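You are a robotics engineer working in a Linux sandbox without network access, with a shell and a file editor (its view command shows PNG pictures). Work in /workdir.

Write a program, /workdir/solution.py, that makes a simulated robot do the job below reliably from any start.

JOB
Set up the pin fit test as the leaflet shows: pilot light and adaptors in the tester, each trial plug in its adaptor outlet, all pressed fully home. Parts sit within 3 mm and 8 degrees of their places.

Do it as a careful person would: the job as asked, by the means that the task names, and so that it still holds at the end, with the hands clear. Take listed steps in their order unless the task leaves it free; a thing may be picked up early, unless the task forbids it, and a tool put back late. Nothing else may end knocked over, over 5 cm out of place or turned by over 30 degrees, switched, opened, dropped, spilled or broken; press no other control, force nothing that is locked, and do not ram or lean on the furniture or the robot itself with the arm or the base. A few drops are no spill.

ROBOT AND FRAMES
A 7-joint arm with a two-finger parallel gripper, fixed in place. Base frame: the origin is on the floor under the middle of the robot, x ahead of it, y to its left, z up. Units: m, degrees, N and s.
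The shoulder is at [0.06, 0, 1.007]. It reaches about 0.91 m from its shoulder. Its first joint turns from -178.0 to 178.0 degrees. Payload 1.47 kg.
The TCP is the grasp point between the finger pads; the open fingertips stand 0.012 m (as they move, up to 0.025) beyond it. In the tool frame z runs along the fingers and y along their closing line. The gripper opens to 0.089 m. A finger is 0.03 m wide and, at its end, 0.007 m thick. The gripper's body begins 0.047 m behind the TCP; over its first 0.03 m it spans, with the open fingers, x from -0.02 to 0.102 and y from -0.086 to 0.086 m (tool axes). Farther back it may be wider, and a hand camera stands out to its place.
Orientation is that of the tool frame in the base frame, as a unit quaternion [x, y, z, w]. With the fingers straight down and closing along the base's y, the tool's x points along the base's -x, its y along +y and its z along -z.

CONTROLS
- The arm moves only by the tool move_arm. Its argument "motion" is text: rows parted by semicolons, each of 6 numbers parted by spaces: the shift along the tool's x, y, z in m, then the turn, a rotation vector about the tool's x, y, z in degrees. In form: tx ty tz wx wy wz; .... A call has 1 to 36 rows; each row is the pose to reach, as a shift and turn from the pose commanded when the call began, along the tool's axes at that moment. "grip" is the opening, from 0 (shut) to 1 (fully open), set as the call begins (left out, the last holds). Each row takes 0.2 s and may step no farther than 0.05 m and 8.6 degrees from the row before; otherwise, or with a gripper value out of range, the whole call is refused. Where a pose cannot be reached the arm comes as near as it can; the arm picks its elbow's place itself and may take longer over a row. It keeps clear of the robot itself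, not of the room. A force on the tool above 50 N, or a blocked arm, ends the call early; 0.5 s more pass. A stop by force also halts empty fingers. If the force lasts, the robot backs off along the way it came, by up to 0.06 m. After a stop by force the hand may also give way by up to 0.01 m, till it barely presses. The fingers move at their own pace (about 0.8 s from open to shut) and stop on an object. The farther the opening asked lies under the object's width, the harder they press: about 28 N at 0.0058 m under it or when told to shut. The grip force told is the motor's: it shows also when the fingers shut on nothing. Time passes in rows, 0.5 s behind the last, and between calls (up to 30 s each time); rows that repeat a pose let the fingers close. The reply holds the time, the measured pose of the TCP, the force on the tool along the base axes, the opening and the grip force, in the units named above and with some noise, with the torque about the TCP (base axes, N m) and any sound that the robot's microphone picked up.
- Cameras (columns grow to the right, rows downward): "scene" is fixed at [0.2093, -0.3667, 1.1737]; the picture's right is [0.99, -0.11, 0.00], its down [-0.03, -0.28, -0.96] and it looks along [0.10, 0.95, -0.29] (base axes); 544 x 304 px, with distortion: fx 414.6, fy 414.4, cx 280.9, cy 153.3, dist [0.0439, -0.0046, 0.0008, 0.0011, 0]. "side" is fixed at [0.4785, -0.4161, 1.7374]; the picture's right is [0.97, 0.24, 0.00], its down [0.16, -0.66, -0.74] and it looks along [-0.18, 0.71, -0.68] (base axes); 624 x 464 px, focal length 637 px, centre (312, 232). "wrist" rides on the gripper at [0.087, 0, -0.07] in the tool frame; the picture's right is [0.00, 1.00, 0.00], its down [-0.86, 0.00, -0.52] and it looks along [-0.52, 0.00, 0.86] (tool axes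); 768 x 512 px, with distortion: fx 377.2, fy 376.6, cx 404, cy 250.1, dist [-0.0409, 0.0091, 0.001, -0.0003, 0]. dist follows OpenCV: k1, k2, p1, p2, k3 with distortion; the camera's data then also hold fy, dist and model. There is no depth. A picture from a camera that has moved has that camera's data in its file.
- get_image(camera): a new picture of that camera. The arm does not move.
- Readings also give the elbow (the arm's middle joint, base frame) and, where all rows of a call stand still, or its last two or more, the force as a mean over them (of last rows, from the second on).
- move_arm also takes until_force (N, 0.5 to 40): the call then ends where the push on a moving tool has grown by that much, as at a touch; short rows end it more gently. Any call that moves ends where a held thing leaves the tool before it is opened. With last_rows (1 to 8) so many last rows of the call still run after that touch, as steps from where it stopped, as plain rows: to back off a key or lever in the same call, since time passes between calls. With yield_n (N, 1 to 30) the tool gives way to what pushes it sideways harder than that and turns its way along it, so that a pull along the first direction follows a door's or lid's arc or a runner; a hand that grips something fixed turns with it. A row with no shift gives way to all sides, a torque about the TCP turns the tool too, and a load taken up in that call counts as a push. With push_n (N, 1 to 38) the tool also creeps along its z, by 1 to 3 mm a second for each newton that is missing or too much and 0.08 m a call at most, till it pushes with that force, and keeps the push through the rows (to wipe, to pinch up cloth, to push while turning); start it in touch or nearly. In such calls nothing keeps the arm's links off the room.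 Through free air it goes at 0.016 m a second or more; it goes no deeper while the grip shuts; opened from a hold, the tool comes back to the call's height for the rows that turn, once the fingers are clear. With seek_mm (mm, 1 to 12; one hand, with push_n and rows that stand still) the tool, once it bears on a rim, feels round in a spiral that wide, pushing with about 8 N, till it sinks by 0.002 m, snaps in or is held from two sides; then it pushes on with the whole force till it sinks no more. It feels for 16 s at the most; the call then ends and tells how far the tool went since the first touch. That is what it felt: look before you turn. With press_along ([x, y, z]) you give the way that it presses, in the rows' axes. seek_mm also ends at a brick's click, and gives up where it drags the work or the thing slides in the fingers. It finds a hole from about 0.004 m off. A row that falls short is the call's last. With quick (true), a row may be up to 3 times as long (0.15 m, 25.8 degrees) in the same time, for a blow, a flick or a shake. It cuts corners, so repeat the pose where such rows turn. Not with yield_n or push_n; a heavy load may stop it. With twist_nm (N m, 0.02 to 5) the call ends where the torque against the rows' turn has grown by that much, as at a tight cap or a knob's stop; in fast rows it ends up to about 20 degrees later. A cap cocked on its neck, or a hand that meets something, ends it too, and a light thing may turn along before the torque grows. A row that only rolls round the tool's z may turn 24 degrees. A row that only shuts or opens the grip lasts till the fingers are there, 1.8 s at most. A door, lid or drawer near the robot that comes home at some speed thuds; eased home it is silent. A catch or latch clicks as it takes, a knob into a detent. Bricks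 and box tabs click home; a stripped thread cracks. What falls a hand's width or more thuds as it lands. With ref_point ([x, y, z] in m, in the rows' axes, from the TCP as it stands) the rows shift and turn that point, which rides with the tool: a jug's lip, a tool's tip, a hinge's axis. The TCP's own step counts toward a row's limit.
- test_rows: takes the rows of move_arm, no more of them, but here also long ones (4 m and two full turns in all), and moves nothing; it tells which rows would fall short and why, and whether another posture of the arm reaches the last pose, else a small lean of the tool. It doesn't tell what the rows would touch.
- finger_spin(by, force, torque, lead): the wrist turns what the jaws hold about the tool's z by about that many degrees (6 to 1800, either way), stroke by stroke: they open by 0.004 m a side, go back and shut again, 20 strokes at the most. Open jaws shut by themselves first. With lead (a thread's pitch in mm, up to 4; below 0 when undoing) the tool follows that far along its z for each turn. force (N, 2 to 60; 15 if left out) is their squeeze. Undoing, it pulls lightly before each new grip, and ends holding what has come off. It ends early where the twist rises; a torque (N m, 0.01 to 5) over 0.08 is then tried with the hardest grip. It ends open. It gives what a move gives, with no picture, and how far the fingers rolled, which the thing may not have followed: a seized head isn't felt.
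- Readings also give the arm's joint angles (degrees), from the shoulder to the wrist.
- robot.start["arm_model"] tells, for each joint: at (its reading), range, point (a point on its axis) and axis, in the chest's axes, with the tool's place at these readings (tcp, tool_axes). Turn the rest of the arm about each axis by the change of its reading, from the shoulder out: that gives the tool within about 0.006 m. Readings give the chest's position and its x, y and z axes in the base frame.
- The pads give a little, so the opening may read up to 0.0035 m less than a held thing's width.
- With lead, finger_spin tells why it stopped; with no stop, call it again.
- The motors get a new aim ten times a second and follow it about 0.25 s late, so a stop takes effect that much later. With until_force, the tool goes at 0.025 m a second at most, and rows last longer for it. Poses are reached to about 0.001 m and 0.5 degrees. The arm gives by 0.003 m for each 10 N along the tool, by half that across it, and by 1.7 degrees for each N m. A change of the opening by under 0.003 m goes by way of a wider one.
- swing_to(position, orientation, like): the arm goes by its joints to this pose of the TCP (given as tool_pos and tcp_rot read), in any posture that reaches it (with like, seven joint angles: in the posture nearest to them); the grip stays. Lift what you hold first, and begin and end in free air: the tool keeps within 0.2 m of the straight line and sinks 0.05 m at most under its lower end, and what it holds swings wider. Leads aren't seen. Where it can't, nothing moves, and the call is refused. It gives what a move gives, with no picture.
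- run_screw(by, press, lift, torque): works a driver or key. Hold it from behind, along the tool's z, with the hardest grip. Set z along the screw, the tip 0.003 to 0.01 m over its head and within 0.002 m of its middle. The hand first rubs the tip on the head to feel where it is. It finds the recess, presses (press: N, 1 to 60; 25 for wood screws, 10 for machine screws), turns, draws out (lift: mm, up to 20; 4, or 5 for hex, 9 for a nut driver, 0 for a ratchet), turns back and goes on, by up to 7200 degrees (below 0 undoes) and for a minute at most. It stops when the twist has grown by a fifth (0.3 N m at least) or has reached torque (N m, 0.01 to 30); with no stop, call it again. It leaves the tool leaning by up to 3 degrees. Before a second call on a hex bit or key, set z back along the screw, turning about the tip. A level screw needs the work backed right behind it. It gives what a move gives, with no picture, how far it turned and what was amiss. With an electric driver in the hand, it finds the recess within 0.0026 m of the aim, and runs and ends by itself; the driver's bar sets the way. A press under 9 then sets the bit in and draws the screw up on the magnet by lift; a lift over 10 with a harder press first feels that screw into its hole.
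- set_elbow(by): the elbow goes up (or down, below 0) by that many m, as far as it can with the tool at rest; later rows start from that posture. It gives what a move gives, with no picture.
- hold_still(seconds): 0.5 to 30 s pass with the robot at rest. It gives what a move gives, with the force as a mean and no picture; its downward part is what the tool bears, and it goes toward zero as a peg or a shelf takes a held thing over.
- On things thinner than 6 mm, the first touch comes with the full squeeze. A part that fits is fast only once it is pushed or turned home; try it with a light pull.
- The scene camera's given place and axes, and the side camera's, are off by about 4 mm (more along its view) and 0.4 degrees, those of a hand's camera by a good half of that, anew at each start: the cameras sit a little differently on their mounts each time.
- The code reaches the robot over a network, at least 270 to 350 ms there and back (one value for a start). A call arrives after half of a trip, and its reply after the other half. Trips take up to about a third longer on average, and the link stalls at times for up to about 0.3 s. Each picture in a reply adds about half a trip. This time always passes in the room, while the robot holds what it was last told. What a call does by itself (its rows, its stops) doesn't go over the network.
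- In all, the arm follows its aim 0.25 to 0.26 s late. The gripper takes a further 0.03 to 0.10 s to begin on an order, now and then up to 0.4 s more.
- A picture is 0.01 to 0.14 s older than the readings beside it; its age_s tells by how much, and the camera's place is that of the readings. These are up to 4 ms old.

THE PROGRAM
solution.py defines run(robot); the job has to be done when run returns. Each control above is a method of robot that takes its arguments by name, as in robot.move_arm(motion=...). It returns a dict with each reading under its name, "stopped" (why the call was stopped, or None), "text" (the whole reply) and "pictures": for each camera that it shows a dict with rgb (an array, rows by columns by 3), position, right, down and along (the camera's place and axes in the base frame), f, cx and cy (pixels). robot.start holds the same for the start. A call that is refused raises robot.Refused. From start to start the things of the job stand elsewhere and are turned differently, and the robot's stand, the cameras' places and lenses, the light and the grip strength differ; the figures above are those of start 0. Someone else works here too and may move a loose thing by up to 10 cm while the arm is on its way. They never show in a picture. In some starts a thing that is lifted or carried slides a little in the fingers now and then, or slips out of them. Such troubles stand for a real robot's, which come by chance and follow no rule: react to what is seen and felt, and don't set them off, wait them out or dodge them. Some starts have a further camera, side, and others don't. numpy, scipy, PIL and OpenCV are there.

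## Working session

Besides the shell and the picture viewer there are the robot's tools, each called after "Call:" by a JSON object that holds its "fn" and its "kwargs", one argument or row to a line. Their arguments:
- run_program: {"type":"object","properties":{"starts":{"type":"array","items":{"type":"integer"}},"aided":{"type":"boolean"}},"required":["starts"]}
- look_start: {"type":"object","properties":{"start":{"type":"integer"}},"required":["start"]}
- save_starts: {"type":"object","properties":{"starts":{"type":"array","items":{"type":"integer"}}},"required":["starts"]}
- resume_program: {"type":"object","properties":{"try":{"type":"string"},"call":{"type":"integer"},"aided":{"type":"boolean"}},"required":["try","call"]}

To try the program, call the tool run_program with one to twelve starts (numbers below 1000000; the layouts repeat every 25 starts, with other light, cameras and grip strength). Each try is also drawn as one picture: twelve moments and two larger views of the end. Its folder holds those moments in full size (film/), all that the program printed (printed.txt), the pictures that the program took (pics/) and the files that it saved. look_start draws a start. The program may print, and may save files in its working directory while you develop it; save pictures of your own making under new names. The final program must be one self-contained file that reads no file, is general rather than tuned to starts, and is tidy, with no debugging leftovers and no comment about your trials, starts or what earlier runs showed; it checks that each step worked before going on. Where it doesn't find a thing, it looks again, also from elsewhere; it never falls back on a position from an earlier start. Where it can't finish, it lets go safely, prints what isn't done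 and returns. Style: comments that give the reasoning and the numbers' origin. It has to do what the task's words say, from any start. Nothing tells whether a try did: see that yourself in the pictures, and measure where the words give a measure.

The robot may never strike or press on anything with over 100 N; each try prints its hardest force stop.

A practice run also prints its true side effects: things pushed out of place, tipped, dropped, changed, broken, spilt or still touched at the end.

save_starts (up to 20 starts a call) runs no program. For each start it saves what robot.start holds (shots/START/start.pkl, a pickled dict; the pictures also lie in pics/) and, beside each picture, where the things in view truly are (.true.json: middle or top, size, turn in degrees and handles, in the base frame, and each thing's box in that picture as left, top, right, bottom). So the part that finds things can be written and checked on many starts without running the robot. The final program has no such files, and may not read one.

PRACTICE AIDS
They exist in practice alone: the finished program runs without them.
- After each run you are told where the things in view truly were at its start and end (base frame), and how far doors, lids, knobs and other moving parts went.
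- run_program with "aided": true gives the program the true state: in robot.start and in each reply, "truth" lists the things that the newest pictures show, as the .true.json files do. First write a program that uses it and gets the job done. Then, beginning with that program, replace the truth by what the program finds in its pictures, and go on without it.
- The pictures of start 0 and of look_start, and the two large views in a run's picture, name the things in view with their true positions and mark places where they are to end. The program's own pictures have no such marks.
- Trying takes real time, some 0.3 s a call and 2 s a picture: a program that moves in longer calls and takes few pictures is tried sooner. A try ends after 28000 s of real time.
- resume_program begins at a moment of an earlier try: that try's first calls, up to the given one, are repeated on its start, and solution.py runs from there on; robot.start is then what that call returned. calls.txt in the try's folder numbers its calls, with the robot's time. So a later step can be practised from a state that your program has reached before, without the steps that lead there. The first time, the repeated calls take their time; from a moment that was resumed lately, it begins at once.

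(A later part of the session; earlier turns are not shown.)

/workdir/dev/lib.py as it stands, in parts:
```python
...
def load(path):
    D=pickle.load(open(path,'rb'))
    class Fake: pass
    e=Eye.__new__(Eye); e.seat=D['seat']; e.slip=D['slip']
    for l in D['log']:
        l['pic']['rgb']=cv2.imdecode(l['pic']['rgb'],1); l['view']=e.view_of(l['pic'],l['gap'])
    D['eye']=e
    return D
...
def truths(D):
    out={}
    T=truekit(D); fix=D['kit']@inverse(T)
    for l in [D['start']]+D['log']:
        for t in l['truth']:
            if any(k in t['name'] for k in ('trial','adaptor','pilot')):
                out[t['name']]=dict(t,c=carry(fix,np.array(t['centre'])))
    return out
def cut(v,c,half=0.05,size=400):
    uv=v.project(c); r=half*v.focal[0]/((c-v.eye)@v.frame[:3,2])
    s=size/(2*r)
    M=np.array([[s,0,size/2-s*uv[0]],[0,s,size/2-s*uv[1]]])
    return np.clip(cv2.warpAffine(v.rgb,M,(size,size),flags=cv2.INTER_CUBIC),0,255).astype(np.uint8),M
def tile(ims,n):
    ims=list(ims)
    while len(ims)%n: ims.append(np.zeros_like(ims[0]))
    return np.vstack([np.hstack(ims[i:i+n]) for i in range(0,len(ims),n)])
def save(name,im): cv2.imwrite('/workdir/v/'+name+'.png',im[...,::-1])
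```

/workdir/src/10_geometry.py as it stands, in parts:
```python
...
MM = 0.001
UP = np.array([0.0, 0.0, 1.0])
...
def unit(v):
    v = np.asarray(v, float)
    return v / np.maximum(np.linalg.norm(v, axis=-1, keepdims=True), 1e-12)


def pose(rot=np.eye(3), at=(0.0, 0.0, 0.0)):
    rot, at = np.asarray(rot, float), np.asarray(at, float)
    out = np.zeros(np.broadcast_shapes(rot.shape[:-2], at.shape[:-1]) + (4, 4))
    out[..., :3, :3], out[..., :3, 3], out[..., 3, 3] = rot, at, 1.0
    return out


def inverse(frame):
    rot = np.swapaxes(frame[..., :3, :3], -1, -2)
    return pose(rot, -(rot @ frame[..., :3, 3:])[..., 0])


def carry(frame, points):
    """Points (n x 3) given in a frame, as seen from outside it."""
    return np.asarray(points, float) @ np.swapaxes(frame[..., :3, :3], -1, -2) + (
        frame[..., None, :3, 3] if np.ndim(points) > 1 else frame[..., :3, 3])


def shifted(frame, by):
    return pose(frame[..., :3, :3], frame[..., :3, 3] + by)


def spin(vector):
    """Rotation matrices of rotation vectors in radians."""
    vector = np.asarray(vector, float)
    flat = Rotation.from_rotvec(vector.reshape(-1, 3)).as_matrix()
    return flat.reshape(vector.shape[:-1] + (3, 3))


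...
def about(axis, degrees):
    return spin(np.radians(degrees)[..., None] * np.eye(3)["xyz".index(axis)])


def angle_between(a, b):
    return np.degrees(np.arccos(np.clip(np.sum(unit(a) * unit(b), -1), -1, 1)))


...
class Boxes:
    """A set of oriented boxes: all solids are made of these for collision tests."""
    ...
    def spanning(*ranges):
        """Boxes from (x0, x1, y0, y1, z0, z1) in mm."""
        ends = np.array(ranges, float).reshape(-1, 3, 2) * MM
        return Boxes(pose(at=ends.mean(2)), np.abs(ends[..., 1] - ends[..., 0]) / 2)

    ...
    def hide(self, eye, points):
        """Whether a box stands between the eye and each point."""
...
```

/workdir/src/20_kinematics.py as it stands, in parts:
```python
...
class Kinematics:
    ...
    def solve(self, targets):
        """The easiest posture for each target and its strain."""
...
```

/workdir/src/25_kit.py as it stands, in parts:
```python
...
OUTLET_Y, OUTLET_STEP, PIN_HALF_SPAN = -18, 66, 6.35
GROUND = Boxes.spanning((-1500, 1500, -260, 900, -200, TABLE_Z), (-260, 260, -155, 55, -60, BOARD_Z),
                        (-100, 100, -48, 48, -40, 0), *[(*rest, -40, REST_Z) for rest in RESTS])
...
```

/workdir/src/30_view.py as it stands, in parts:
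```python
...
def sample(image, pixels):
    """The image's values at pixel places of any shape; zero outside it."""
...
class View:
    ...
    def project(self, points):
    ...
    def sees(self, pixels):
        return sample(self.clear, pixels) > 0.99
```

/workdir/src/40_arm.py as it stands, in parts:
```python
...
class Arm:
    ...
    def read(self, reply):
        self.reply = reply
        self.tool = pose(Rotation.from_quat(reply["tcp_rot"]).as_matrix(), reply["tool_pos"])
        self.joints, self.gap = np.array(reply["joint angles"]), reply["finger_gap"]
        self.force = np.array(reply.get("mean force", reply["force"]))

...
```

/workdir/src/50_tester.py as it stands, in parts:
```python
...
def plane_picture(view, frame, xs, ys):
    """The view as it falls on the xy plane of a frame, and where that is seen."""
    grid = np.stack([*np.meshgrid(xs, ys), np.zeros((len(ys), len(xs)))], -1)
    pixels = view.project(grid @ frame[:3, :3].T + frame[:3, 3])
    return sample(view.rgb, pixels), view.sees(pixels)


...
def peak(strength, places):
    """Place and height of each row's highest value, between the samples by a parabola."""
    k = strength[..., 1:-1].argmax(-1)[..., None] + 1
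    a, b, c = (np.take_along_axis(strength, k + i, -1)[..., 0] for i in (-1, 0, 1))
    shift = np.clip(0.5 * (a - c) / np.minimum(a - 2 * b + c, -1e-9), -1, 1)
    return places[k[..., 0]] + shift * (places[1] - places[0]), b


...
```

View /workdir/v/a.png

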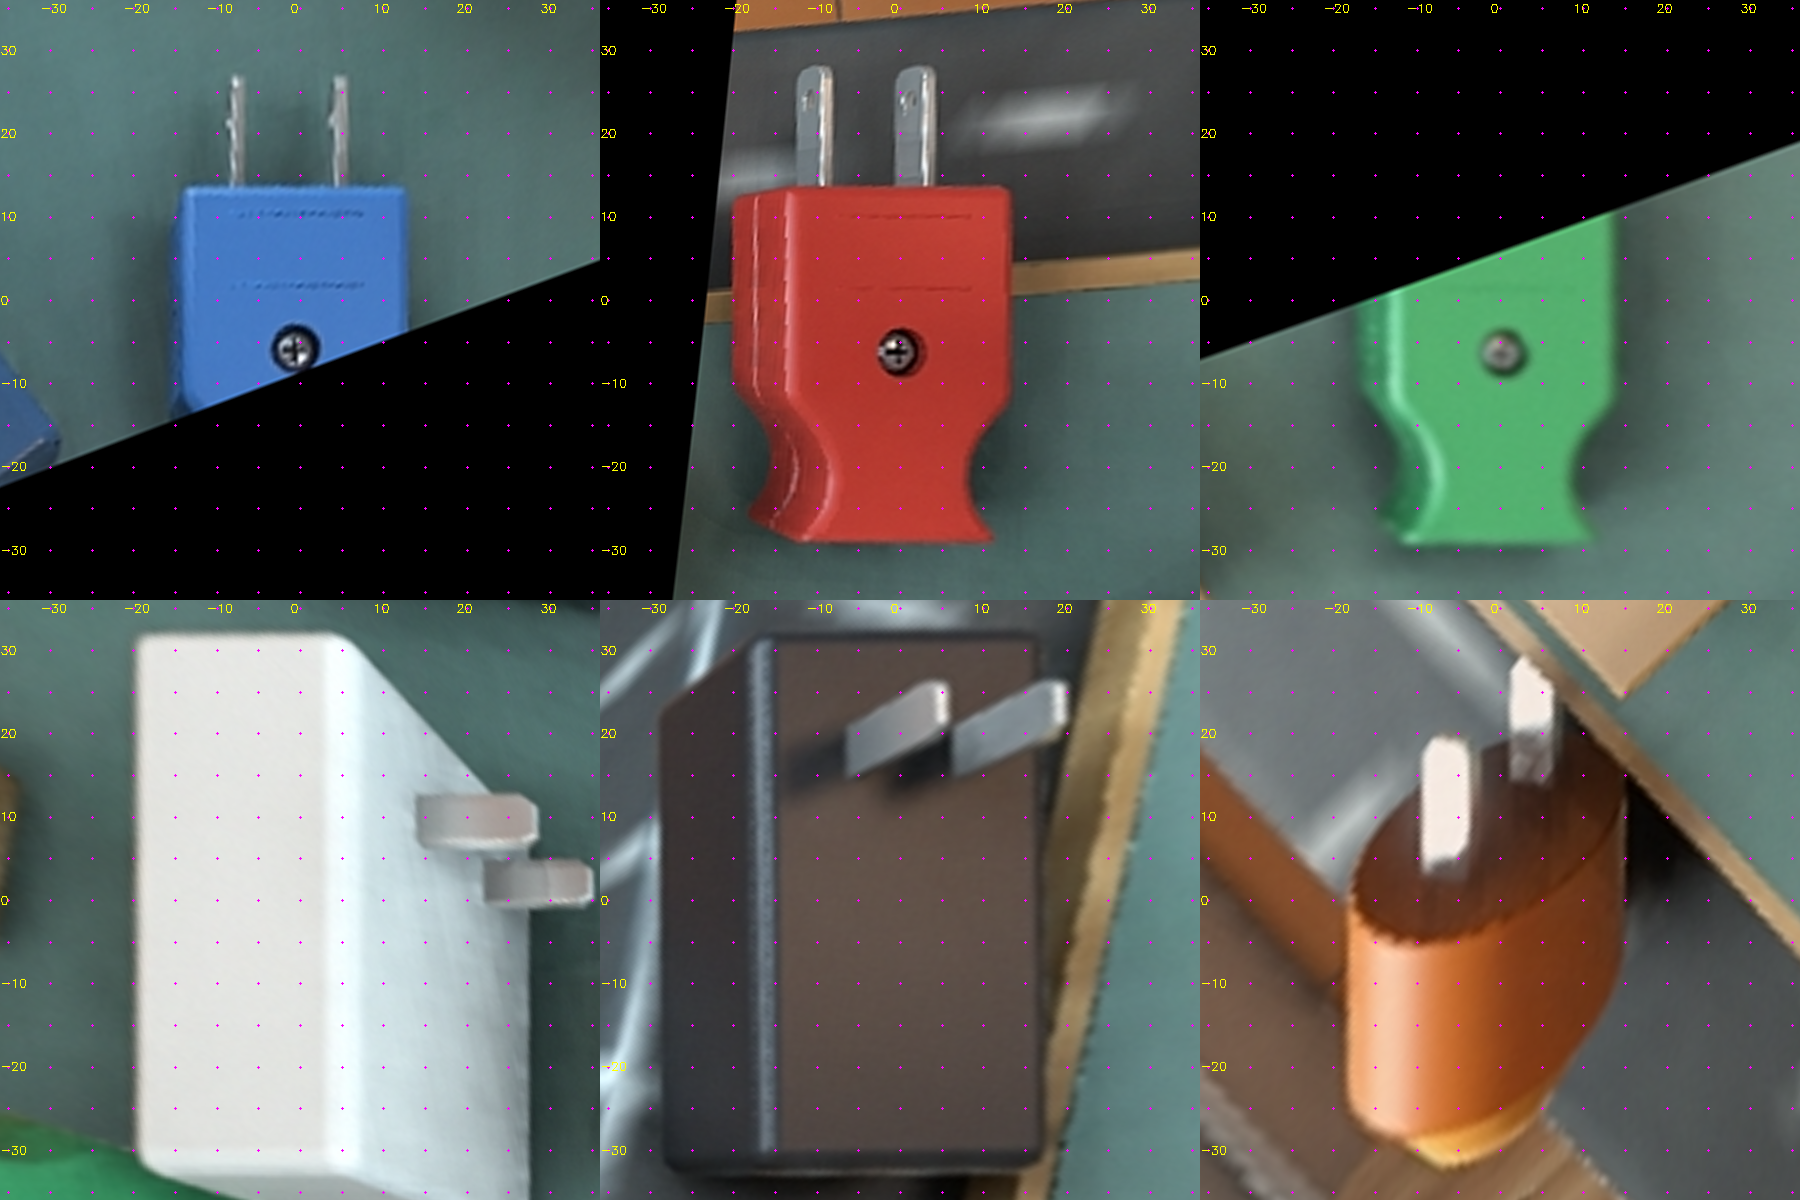

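```bash
cd /workdir; cat > src/55_shapes.py <<'E'
# ---------------------------------------------------------------- the parts' shapes, in mm
# A part's frame: origin between the blades on the face that seats, x from blade to blade, z up.

BLADE = 15.8  # length; a blade is 6.3 wide and 1.5 thick, as on any flat two-pin plug
RIM, CREASE, PIN, MARK = range(4)  # kinds of edge: the body's outline, a fold, a blade's outline, a slot or hole


def ball(count):
    """Evenly spread directions, on a Fibonacci spiral."""
    z, turn = 1 - (2 * np.arange(count) + 1) / count, np.arange(count) * np.pi * (3 - np.sqrt(5))
    return np.c_[np.sqrt(1 - z * z) * np.cos(turn), np.sqrt(1 - z * z) * np.sin(turn), z]


def slab(half_y, *levels):
    """Corners of a piece that is symmetric in x and y, from (half width, height) pairs."""
    return [(sx * x, sy * half_y, z) for x, z in levels for sx in (-1, 1) for sy in (-1, 1)]


def lathe(*levels, sides=24):
    return [(r * np.cos(a), r * np.sin(a), z) for r, z in levels for a in np.arange(sides) * 2 * np.pi / sides]


def blades():
    side = [(3.15, 0), (3.15, 1.6 - BLADE), (1.9, -BLADE)]
    return [([(at + dx, s * y, z) for y, z in side for s in (-1, 1) for dx in (-0.75, 0.75)], 0, PIN)
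            for at in (-PIN_HALF_SPAN, PIN_HALF_SPAN)]


def frame_on_top(x, y, half_x, half_y, z):
    return [(x - half_x, y - half_y, z), (x + half_x, y - half_y, z), (x + half_x, y + half_y, z), (x - half_x, y + half_y, z)], UP


class Shape:
    """A part as convex pieces with rounded edges, and the edges that it shows from any side.

    pieces: (corners of the core, radius that rounds it, kind); marks: (closed outline, its face's normal);
    body: boxes round all but the blades; twins: turns about the body's middle that leave it looking much the same."""

    SPACING = 1.5 * MM
    SIDES = ball(900)  # 7 degrees apart

    def __init__(self, pieces, marks, body, twins):
        self.body = body
        self.solid = body + Boxes.spanning((-7.1, 7.1, -3.2, 3.2, -BLADE, 0))
        hulls = [ConvexHull(np.array(corners) * MM) for corners, _, _ in pieces]
        self.planes = [np.unique(hull.equations.round(6), axis=0) - [0, 0, 0, radius * MM]
                       for hull, (_, radius, _) in zip(hulls, pieces)]
        rows = []
        for index, (hull, (_, radius, kind)) in enumerate(zip(hulls, pieces)):
            for i, k in np.argwhere(hull.neighbors > np.arange(hull.nsimplex)[:, None]):
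                normals = hull.equations[[i, hull.neighbors[i, k]], :3]
                if angle_between(*normals) > 2:
                    rows += self.along(*hull.points[np.delete(hull.simplices[i], k)], *normals, radius * MM, kind, index)
        for corners, normal in marks:
            corners = np.array(corners) * MM
            for a, b in zip(corners, np.roll(corners, 1, 0)):
                rows += self.along(a, b, normal, normal, 0, MARK, -1)
        self.edges = [np.array(column) for column in zip(*rows)]
        # Edges where two pieces join are no edges of the part.
        points, radius, owner = self.edges[0], self.edges[5], self.edges[7]
        joint = np.any([(self.depth(planes, points) + radius < 0.05 * MM) & (owner != i) & (owner >= 0)
                        for i, planes in enumerate(self.planes)], 0)
        self.edges = [column[~joint] for column in self.edges]
        corners = body.corners()
        self.middle = (corners.min(0) + corners.max(0)) / 2
        self.twins = pose(at=self.middle) @ pose(twins) @ pose(at=-self.middle)
        # Points well inside the body: from any side they fall on its colour.
        cloud = np.random.default_rng(0).uniform(corners.min(0), corners.max(0), (600, 3))
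        self.core = cloud[np.min([self.depth(planes, cloud) for planes in self.planes], 0) < -2 * MM][:24]
        self.skin = self.edges[0] + self.edges[5][:, None] * unit(self.edges[2] + self.edges[3])
        self.sketches = self.contour(self.middle + 0.22 * self.SIDES, 40)

    def along(self, a, b, first, second, radius, kind, owner):
        length = np.linalg.norm(b - a)
        count = int(np.ceil(length / self.SPACING))
        return [(a + (b - a) * (i + 0.5) / count, unit(b - a), first, second, length / count, radius, kind, owner)
                for i in range(count)]

    @staticmethod
    def depth(planes, points):
        return (points @ planes[:, :3].T + planes[:, 3]).max(-1)

    def contour(self, eyes, count, kinds=(RIM, CREASE, PIN, MARK)):
        """For each eye (in the part's frame), points spread over the edges it sees.

        Returns the points, their outward directions across the line of sight, their kinds, and the length each stands for."""
        points, tangent, first, second, length, radius, kind, owner = self.edges
        facing = [eyes @ normal.T - np.sum(points * normal, 1) for normal in (first, second)]
        outline = (facing[0] > 0) != (facing[1] > 0)
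        # A fold or mark counts when its faces are turned 12 degrees (0.2) or more to the eye.
        fold = (np.minimum(*facing) > 0.2 * np.linalg.norm(eyes - self.middle, axis=1)[:, None]) & (
            (kind == MARK) | (kind == RIM) & (np.sum(first * second, 1) < 0.5))
        e, n = np.nonzero(outline | fold)
        sort = np.where(fold[e, n] & (kind[n] == RIM), CREASE, kind[n])
        ray = unit(eyes[e] - points[n])
        out = np.cross(tangent[n], ray)
        weight = length[n] * np.linalg.norm(out, axis=1) * np.isin(sort, kinds)
        bisector = unit(first[n] + second[n])
        out = unit(out) * np.where(np.sum(out * bisector, 1) < 0, -1, 1)[:, None]
        at = points[n] + radius[n, None] * np.where((sort == CREASE)[:, None], bisector, out)
        for index, planes in enumerate(self.planes):
            # Tested 0.3 mm outside the outline, which would else graze the next piece.
            height, rate = (at + 0.3 * MM * (out + ray)) @ planes[:, :3].T + planes[:, 3], ray @ planes[:, :3].T
            meet = -height / np.where(np.abs(rate) < 1e-9, 1e-9, rate)
            enter, leave = np.where(rate < 0, meet, 0).max(1), np.where(rate >= 0, meet, 1).min(1)
            weight[(np.maximum(enter, 0) < leave) & (owner[n] != index) & (sort != MARK)] = 0
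        total = np.bincount(e, weight, len(eyes))
        wanted = (np.cumsum(total) - total)[:, None] + total[:, None] * (np.arange(count) + 0.5) / count
        pick = np.minimum(np.searchsorted(np.cumsum(weight), wanted), len(e) - 1)
        return at[pick], out[pick], sort[pick], total / count


HALF_TURNS = np.array([np.eye(3), about("z", 180), about("x", 180), about("y", 180)])

# Sizes were measured in rectified pictures of the parts; a core is the size less its rounding.
PLUG = Shape([(slab(6.8, (12.3, 1.2), (12.7, 22), (12.3, 24.8), (7.9, 31)), 1.2, RIM),
              (slab(6.8, (7.9, 31), (7.3, 34)), 1.2, RIM), (slab(6.8, (7.3, 34), (7.9, 37.5)), 1.2, RIM),
              (slab(6.8, (7.9, 37.5), (10.2, 41.3)), 1.2, RIM), *blades()],
             [frame_on_top(0, 0, 5, 3, 42.5)]
             + [([(x, s * 8, 19.5 + y) for x, y, _ in lathe((2.8, 0), sides=10)], np.array([0.0, s, 0])) for s in (-1, 1)],
             Boxes.spanning((-13.9, 13.9, -8, 8, 0, 27), (-11.5, 11.5, -8, 8, 27, 42.5)), HALF_TURNS[:1])
ADAPTOR_TOP, ADAPTOR_PITCH = 26, 34
ADAPTOR = Shape([([(x, y + 17, z) for x, y, z in slab(30.5, (15.5, 2.5), (15.5, 23.5))], 2.5, RIM), *blades()],
                [frame_on_top(x, y, 1.5, 3.9, ADAPTOR_TOP) for x in (-PIN_HALF_SPAN, PIN_HALF_SPAN) for y in (0, ADAPTOR_PITCH)],
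                Boxes.spanning((-18, 18, -16, 50, 0, ADAPTOR_TOP)), HALF_TURNS)
PILOT = Shape([(lathe((12.5, 1.5), (12.5, 20.5)), 1.5, RIM),
               (lathe((10, 22), (10, 23.5), (9.2, 27.3), (7.1, 30.6), (3.8, 32.7), (0.5, 33.3), sides=16), 0, RIM), *blades()],
              [], Boxes.spanning((-14, 14, -6, 6, 0, 22), (-6, 6, -14, 14, 0, 22), (-11, 11, -11, 11, 0, 22), (-8, 8, -8, 8, 22, 33.3)),
              about("z", np.arange(0, 180, 180)))


E
cat > src/60_parts.py <<'E'
# ---------------------------------------------------------------- finding the parts

def ramp(value, zero, one):
    return np.clip((value - zero) / (one - zero), 0, 1)


def likeness(rgb, colour):
    """How well each pixel's colour suits a part, from 0 to 1."""
    hue, saturation, value = np.moveaxis(cv2.cvtColor(np.maximum(rgb, 1e-3).astype(np.float32), cv2.COLOR_RGB2HSV), -1, 0)
    if colour == "white":
        return ramp(saturation, 0.42, 0.25) * ramp(value, 60, 120) * np.maximum(ramp(saturation, 0.24, 0.14), ramp(np.abs(hue - 165), 35, 55))
    if colour == "black":
        return ramp(value, 150, 70) * ramp(saturation * value, 38, 22) * np.maximum(ramp(saturation, 0.2, 0.12), ramp(np.abs(hue - 155), 30, 50))
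    middle, width, least = HUES[colour]
    return ramp(np.abs((hue - middle + 180) % 360 - 180), width + 8, width) * ramp(saturation, least - 0.15, least + 0.05) * ramp(value, 10, 25)


HUES = {"red": (0, 9, 0.5), "orange": (27, 12, 0.68), "yellow": (53, 8, 0.6), "green": (142, 12, 0.45), "blue": (216, 10, 0.55)}


def edge_tensor(rgb, blur=1.0):
    """Gradient products (xx, xy, yy) summed over the colours. The root evens out light and dark places."""
    image = cv2.GaussianBlur(16 * np.sqrt(np.maximum(rgb, 0) + 4), (0, 0), blur)
    dx, dy = cv2.Sobel(image, -1, 1, 0, ksize=1) / 2, cv2.Sobel(image, -1, 0, 1, ksize=1) / 2
    return np.stack([(dx * dx).mean(-1), (dx * dy).mean(-1), (dy * dy).mean(-1)], -1)


def edge_strength(tensor, normal):
    """The gradient across an edge of this normal, less that along it."""
    x, y = normal[..., 0], normal[..., 1]
    crossing = tensor[..., 0] * x * x + 2 * tensor[..., 1] * x * y + tensor[..., 2] * y * y
    return np.sqrt(np.maximum(crossing - 3 * (tensor[..., 0] + tensor[..., 2] - crossing), 0))


def evidence(view, colour):
    """A view's edge tensor and likeness to a colour, as one four-channel image."""
    if "edges" not in view.maps:
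        view.maps["edges"] = edge_tensor(view.rgb)
    if colour not in view.maps:
        view.maps[colour] = likeness(cv2.GaussianBlur(view.rgb, (0, 0), 0.7), colour)
    return np.dstack([view.maps["edges"], view.maps[colour]])


def facing_frame(centre, eye):
    z = unit(eye - centre)
    x = unit(np.cross(UP + [1e-3, 0, 0], z))
    return pose(np.c_[x, np.cross(z, x), z], centre)


def all_turns(shape):
    """Orientations some 13 degrees apart; those that look alike are there once."""
    if shape is PILOT:
        rolls, ups = [0.0], ball(300)
    else:
        rolls, ups = np.arange(0, 180, 13.85), ball(260)
        ups = ups[ups[:, 2] > -0.1] if shape is ADAPTOR else ups
    frames = np.array([facing_frame(np.zeros(3), up)[:3, :3] for up in ups])
    return (frames[:, None] @ about("z", np.array(rolls))).reshape(-1, 3, 3)


def search(shape, colour, views, centre, reach=0.015, keep=16):
    """Try every orientation and place near a centre against the views' edges and colours: the best poses."""
    cell, fine, sectors = 3 * MM, 5, 8
    turns, half = all_turns(shape), int(np.ceil(1.3 * reach / cell))
    size = half + 19  # a part reaches 19 cells from its middle at the most
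    axis = (np.arange((2 * size + 1) * fine) - size * fine - fine // 2) * cell / fine
    steps = np.arange(-int(reach / cell), int(reach / cell) + 1) * cell
    shifts = np.stack(np.meshgrid(steps, steps, steps), -1).reshape(-1, 3)
    shifts = shifts[np.linalg.norm(shifts, axis=1) < 1.25 * reach]
    total = np.zeros((len(turns), len(shifts)), np.float32)
    for view in views:
        frame, span = facing_frame(centre, view.eye), np.linalg.norm(view.eye - centre)
        rgb, seen = plane_picture(view, frame, axis, axis)
        tensor, like = edge_tensor(rgb, 1.2), likeness(rgb, colour)
        seen = cv2.erode(seen.astype(np.uint8), np.ones((7, 7)))
        layers = []
        for angle in np.arange(sectors) * np.pi / sectors:
            strength = edge_strength(tensor, np.array([np.cos(angle), np.sin(angle)], np.float32))
            layers.append(cv2.dilate(strength / (strength + 3), np.ones((5, 5))) - 0.35)
        layers += [1.5 * (like - 0.7), 0.6 * (0.5 - like)]  # for points inside the outline, and just outside it
        layers = np.array([(cv2.blur(layer * seen, (fine, fine)) * 40)[fine // 2::fine, fine // 2::fine] for layer in layers]).astype(np.int8)
        windows = np.lib.stride_tricks.sliding_window_view(layers, (2 * half + 1,) * 2, (1, 2))
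        local = frame[:3, :3].T @ turns
        points, out, kind, _ = (table[(local[:, 2] @ Shape.SIDES.T).argmax(1)] for table in shape.sketches)
        normal = out @ np.swapaxes(local, 1, 2)
        sector = np.round(np.arctan2(normal[..., 1], normal[..., 0]) * sectors / np.pi).astype(int) % sectors
        core = np.broadcast_to(shape.core[:16], (len(turns), 16, 3))
        rim = np.argsort(kind != RIM, 1, kind="stable")[:, :20:2, None]
        points = np.concatenate([points, core, np.take_along_axis(points + 4 * MM * out, rim, 1)], 1)
        layer = np.concatenate([sector, np.full(core.shape[:2], sectors), np.full(rim.shape[:2], sectors + 1)], 1)
        points = (points - shape.middle) @ np.swapaxes(local, 1, 2)
        at = np.clip(np.round(points[..., :2] / (1 - points[..., 2:] / span) / cell).astype(int), -19, 19) + 19
        response = np.zeros((len(turns),) + windows.shape[-2:], np.int16)
        for k in range(layer.shape[1]):
            response += windows[layer[:, k], at[:, k, 1], at[:, k, 0]]
        moved = np.clip(np.round(shifts @ frame[:3, :2] / cell).astype(int), -half, half) + half
        total += response[:, moved[:, 1], moved[:, 0]]
    best, score = total.argmax(1), total.max(1)
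    poses = pose(turns, centre + shifts[best]) @ pose(at=-shape.middle)
    chosen = []
    while len(chosen) < keep:
        chosen.append(score.argmax())
        score[unlike(shape, poses, poses[chosen[-1]]) < 7 * MM] = -np.inf
    return poses[chosen]


def unlike(shape, poses, other):
    """How far apart poses are, as the way that the body's farthest point would go."""
    probes = shape.middle + (np.array([[0, 0, 0.025], [0, 0, -0.025]]) if shape is PILOT else 0.025 * np.r_[np.eye(3), -np.eye(3)])
    twins = other @ pose(at=shape.middle) @ pose(HALF_TURNS[:4 if shape is ADAPTOR else 2]) @ pose(at=-shape.middle)
    return np.linalg.norm(carry(poses, probes)[..., None, :, :] - carry(twins, probes), axis=-1).max(-1).min(-1)


TRUST = np.array([1.0, 0.25, 0.5, 1.0])  # by kind: folds are rounded and shine, blades mirror what is round them


def match_edges(shape, colour, view, poses, reach, hiders, count=80, kinds=(RIM, CREASE, PIN, MARK)):
    """Look across each edge of the posed shape, up to `reach`, for the edge in the picture.

    Returns points, outward directions, kinds, weights (0 where unseen), offsets to the edges found, and their clarity."""
    at, out, kind, length = shape.contour(carry(inverse(poses), view.eye), count, kinds)
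    at, out = carry(poses, at), out @ np.swapaxes(poses[:, :3, :3], 1, 2)
    pixels = view.project(at)
    step = view.project(at + MM * out) - pixels
    places = np.linspace(-1.15, 1.15, 17) * reach
    profile = sample(evidence(view, colour), pixels[..., None, :] + (places / MM)[:, None] * step[..., None, :])
    strength = edge_strength(profile, unit(step)[..., None, :])
    # The outline has the part's colour 1 mm inside it.
    inside = profile[..., np.maximum(np.arange(17) - max(1, round(MM / (places[1] - places[0]))), 0), 3]
    clarity = strength / (strength + 3) * np.where((kind == RIM)[..., None], 0.35 + 0.65 * inside, 1)
    crest = (strength >= np.roll(strength, 1, -1)) & (strength >= np.roll(strength, -1, -1))
    k = (clarity * crest * (1 - 0.4 * (places / reach) ** 2))[..., 1:-1].argmax(-1)[..., None] + 1
    offset = peak(np.take_along_axis(strength, k + np.arange(-1, 2), -1), places[7:10])[0] + places[k[..., 0]]
    seen = view.sees(pixels + step) & view.sees(pixels - step) & ~hiders.hide(view.eye, at)
    weight = seen * length[:, None] / MM * np.linalg.norm(step, axis=-1) * TRUST[kind]  # in pixels of edge
    return at, out, kind, weight, offset, np.take_along_axis(clarity * crest, k, -1)[..., 0]


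def refine(shape, colour, views, poses, reaches, hiders, count=80, stiffness=None):
    """Pull poses onto the edges in the views. `stiffness` (6 x 6, base axes, about the middle) holds them to where they began."""
    gone = np.zeros((len(poses), 6))
    hold = np.diag([1, 1, 1, 4e-4, 4e-4, 4e-4]) * 2.0
    for reach in reaches:
        middle = carry(poses, shape.middle)
        found = [match_edges(shape, colour, view, poses, reach * MM, hiders, count) for view in views]
        at, out, _, weight, offset, clarity = (np.concatenate(column, 1) for column in zip(*found))
        slope = np.concatenate([out, np.cross(at - middle[:, None], out)], -1)
        step = np.zeros_like(gone)
        for scale in (0.8, 0.5, 0.3):
            miss = offset - (slope @ step[..., None])[..., 0]
            pull = np.swapaxes(slope * (weight * clarity ** 2 / (1 + (miss / (scale * reach * MM)) ** 2) ** 2)[..., None], 1, 2)
            prior = np.zeros((6, 6)) if stiffness is None else stiffness
            step = np.linalg.solve(pull @ slope + hold + prior, pull @ offset[..., None] - prior @ gone[..., None])[..., 0]
        gone += step
        poses = pose(spin(step[:, 3:]), middle + step[:, :3]) @ shifted(poses, -middle)
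    return poses


def support(shape, colour, views, poses, hiders, kinds=(RIM, CREASE, PIN, MARK), count=120):
    """For each pose and view: the share of its edges that are found in place, and how many pixels of edge are in sight."""
    shares, sights = [], []
    for view in views:
        _, _, _, weight, offset, clarity = match_edges(shape, colour, view, poses, 1.6 * MM, hiders, count, kinds)
        sights.append(weight.sum(1))
        shares.append((weight * clarity * np.exp(-0.5 * (offset / (0.6 * MM)) ** 2)).sum(1) / np.maximum(sights[-1], 1e-9))
    return np.array(shares).T, np.array(sights).T


def filled(shape, colour, views, poses, hiders):
    """For each pose and view: how well the body's inside has the part's colour (nan where it is out of sight)."""
    points, out = carry(poses, shape.core), []
    for view in views:
        pixels = view.project(points)
        seen = view.sees(pixels) & ~hiders.hide(view.eye, points)
        like = sample(evidence(view, colour), pixels)[..., 3]
        out.append(np.where(seen.sum(1) > 5, (like * seen).sum(1) / np.maximum(seen.sum(1), 1), np.nan))
    return np.array(out).T


E
cat >> dev/lib.py <<'E'
NAMES={'orange pilot light':('orange',PILOT),'white twin adaptor':('white',ADAPTOR),'black twin adaptor':('black',ADAPTOR),
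 'blue trial plug':('blue',PLUG),'green trial plug':('green',PLUG),'yellow trial plug':('yellow',PLUG),'red trial plug':('red',PLUG)}
def overlay(v,shape,P,half=0.045,size=300,c=None):
    c=carry(P,shape.middle) if c is None else c
    im,M=cut(v,c,half,size)
    at,out,kind,_=shape.contour(carry(inverse(P),v.eye)[None],160)
    uv=v.project(carry(P,at[0]))@M[:,:2].T+M[:,2]
    for p,k in zip(uv,kind[0]): cv2.circle(im,(int(round(p[0]*4)),int(round(p[1]*4))),3,[(255,0,255),(0,255,255),(255,255,0),(0,255,0)][k],-1,cv2.LINE_AA,2)
    return im
def box_centre(shape):
    c=shape.solid.corners(); return (c.min(0)+c.max(0))/2
def logs(s): return load(sorted(glob.glob(f'/workdir/runs/0[01]*_start{s}/log.pkl'))[-1])
E
cat > dev/t8.py <<'E'
t0=__import__('time').time()
exec(open('/workdir/dev/lib.py').read())
print('init',time.time()-t0,[len(s.edges[0]) for s in (PLUG,ADAPTOR,PILOT)],[len(all_turns(s)) for s in (PLUG,ADAPTOR,PILOT)])
ims=[]; rng=np.random.default_rng(0)
for s in map(int,sys.argv[1].split(',')):
    D=logs(s); tr=truths(D); hid=GROUND.at(D['kit']); hid=Boxes(hid.frames[2:],hid.halves[2:])
    for n,(col,shape) in NAMES.items():
        vs=[l['view'] for l in D['log'] if l['tag']==n]
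        c=tr[n]['c']+rng.normal(0,0.003,3)
        t0=time.time(); P=search(shape,col,vs,c); t1=time.time()
        P=refine(shape,col,vs,P,(4,4,3,2,1.5),hid,50); t2=time.time()
        sh,si=support(shape,col,vs,P,hid); sc=(sh*si).sum(1)/si.sum(1); i=sc.argmax(); t3=time.time()
        other=sc[unlike(shape,P,P[i])>4*MM]
        print(s,col,'%.2f %.2f %.2f'%(t1-t0,t2-t1,t3-t2),i,'score %.2f next %.2f'%(sc[i],other.max() if len(other) else 0),'err',((carry(P[i],box_centre(shape))-tr[n]['c'])*1e3).round(1),'tilt %.0f/%d'%(angle_between(P[i][:3,2],UP),tr[n]['tilt']))
        ims+=[overlay(v,shape,P[i],size=250) for v in vs]
save('a',tile(ims,7))
E
python dev/t8.py 0
```

```text
init 9.811336517333984 [444, 484, 956] [3380, 1859, 300]
0 orange 0.23 1.01 0.10 1 score 0.40 next 0.34 err [ 0.8 -0.2 -0.1] tilt 2/0
0 white 0.94 0.57 0.07 3 score 0.72 next 0.39 err [ 0.5 -0.2 -0.2] tilt 30/30
0 black 0.73 0.52 0.07 2 score 0.59 next 0.41 err [ 0.1 -0.2  0.3] tilt 32/32
0 blue 1.42 0.58 0.08 6 score 0.56 next 0.32 err [ 0.5 -0.3  0. ] tilt 90/90
0 green 1.14 0.88 0.09 0 score 0.55 next 0.30 err [0.7 0.5 0.3] tilt 0/0
0 yellow 1.33 0.59 0.08 3 score 0.67 next 0.41 err [ 0.5 -0.3  0. ] tilt 90/90
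0 red 1.00 0.61 0.08 5 score 0.63 next 0.33 err [ 0.  -0.3  0.2] tilt 0/0
```

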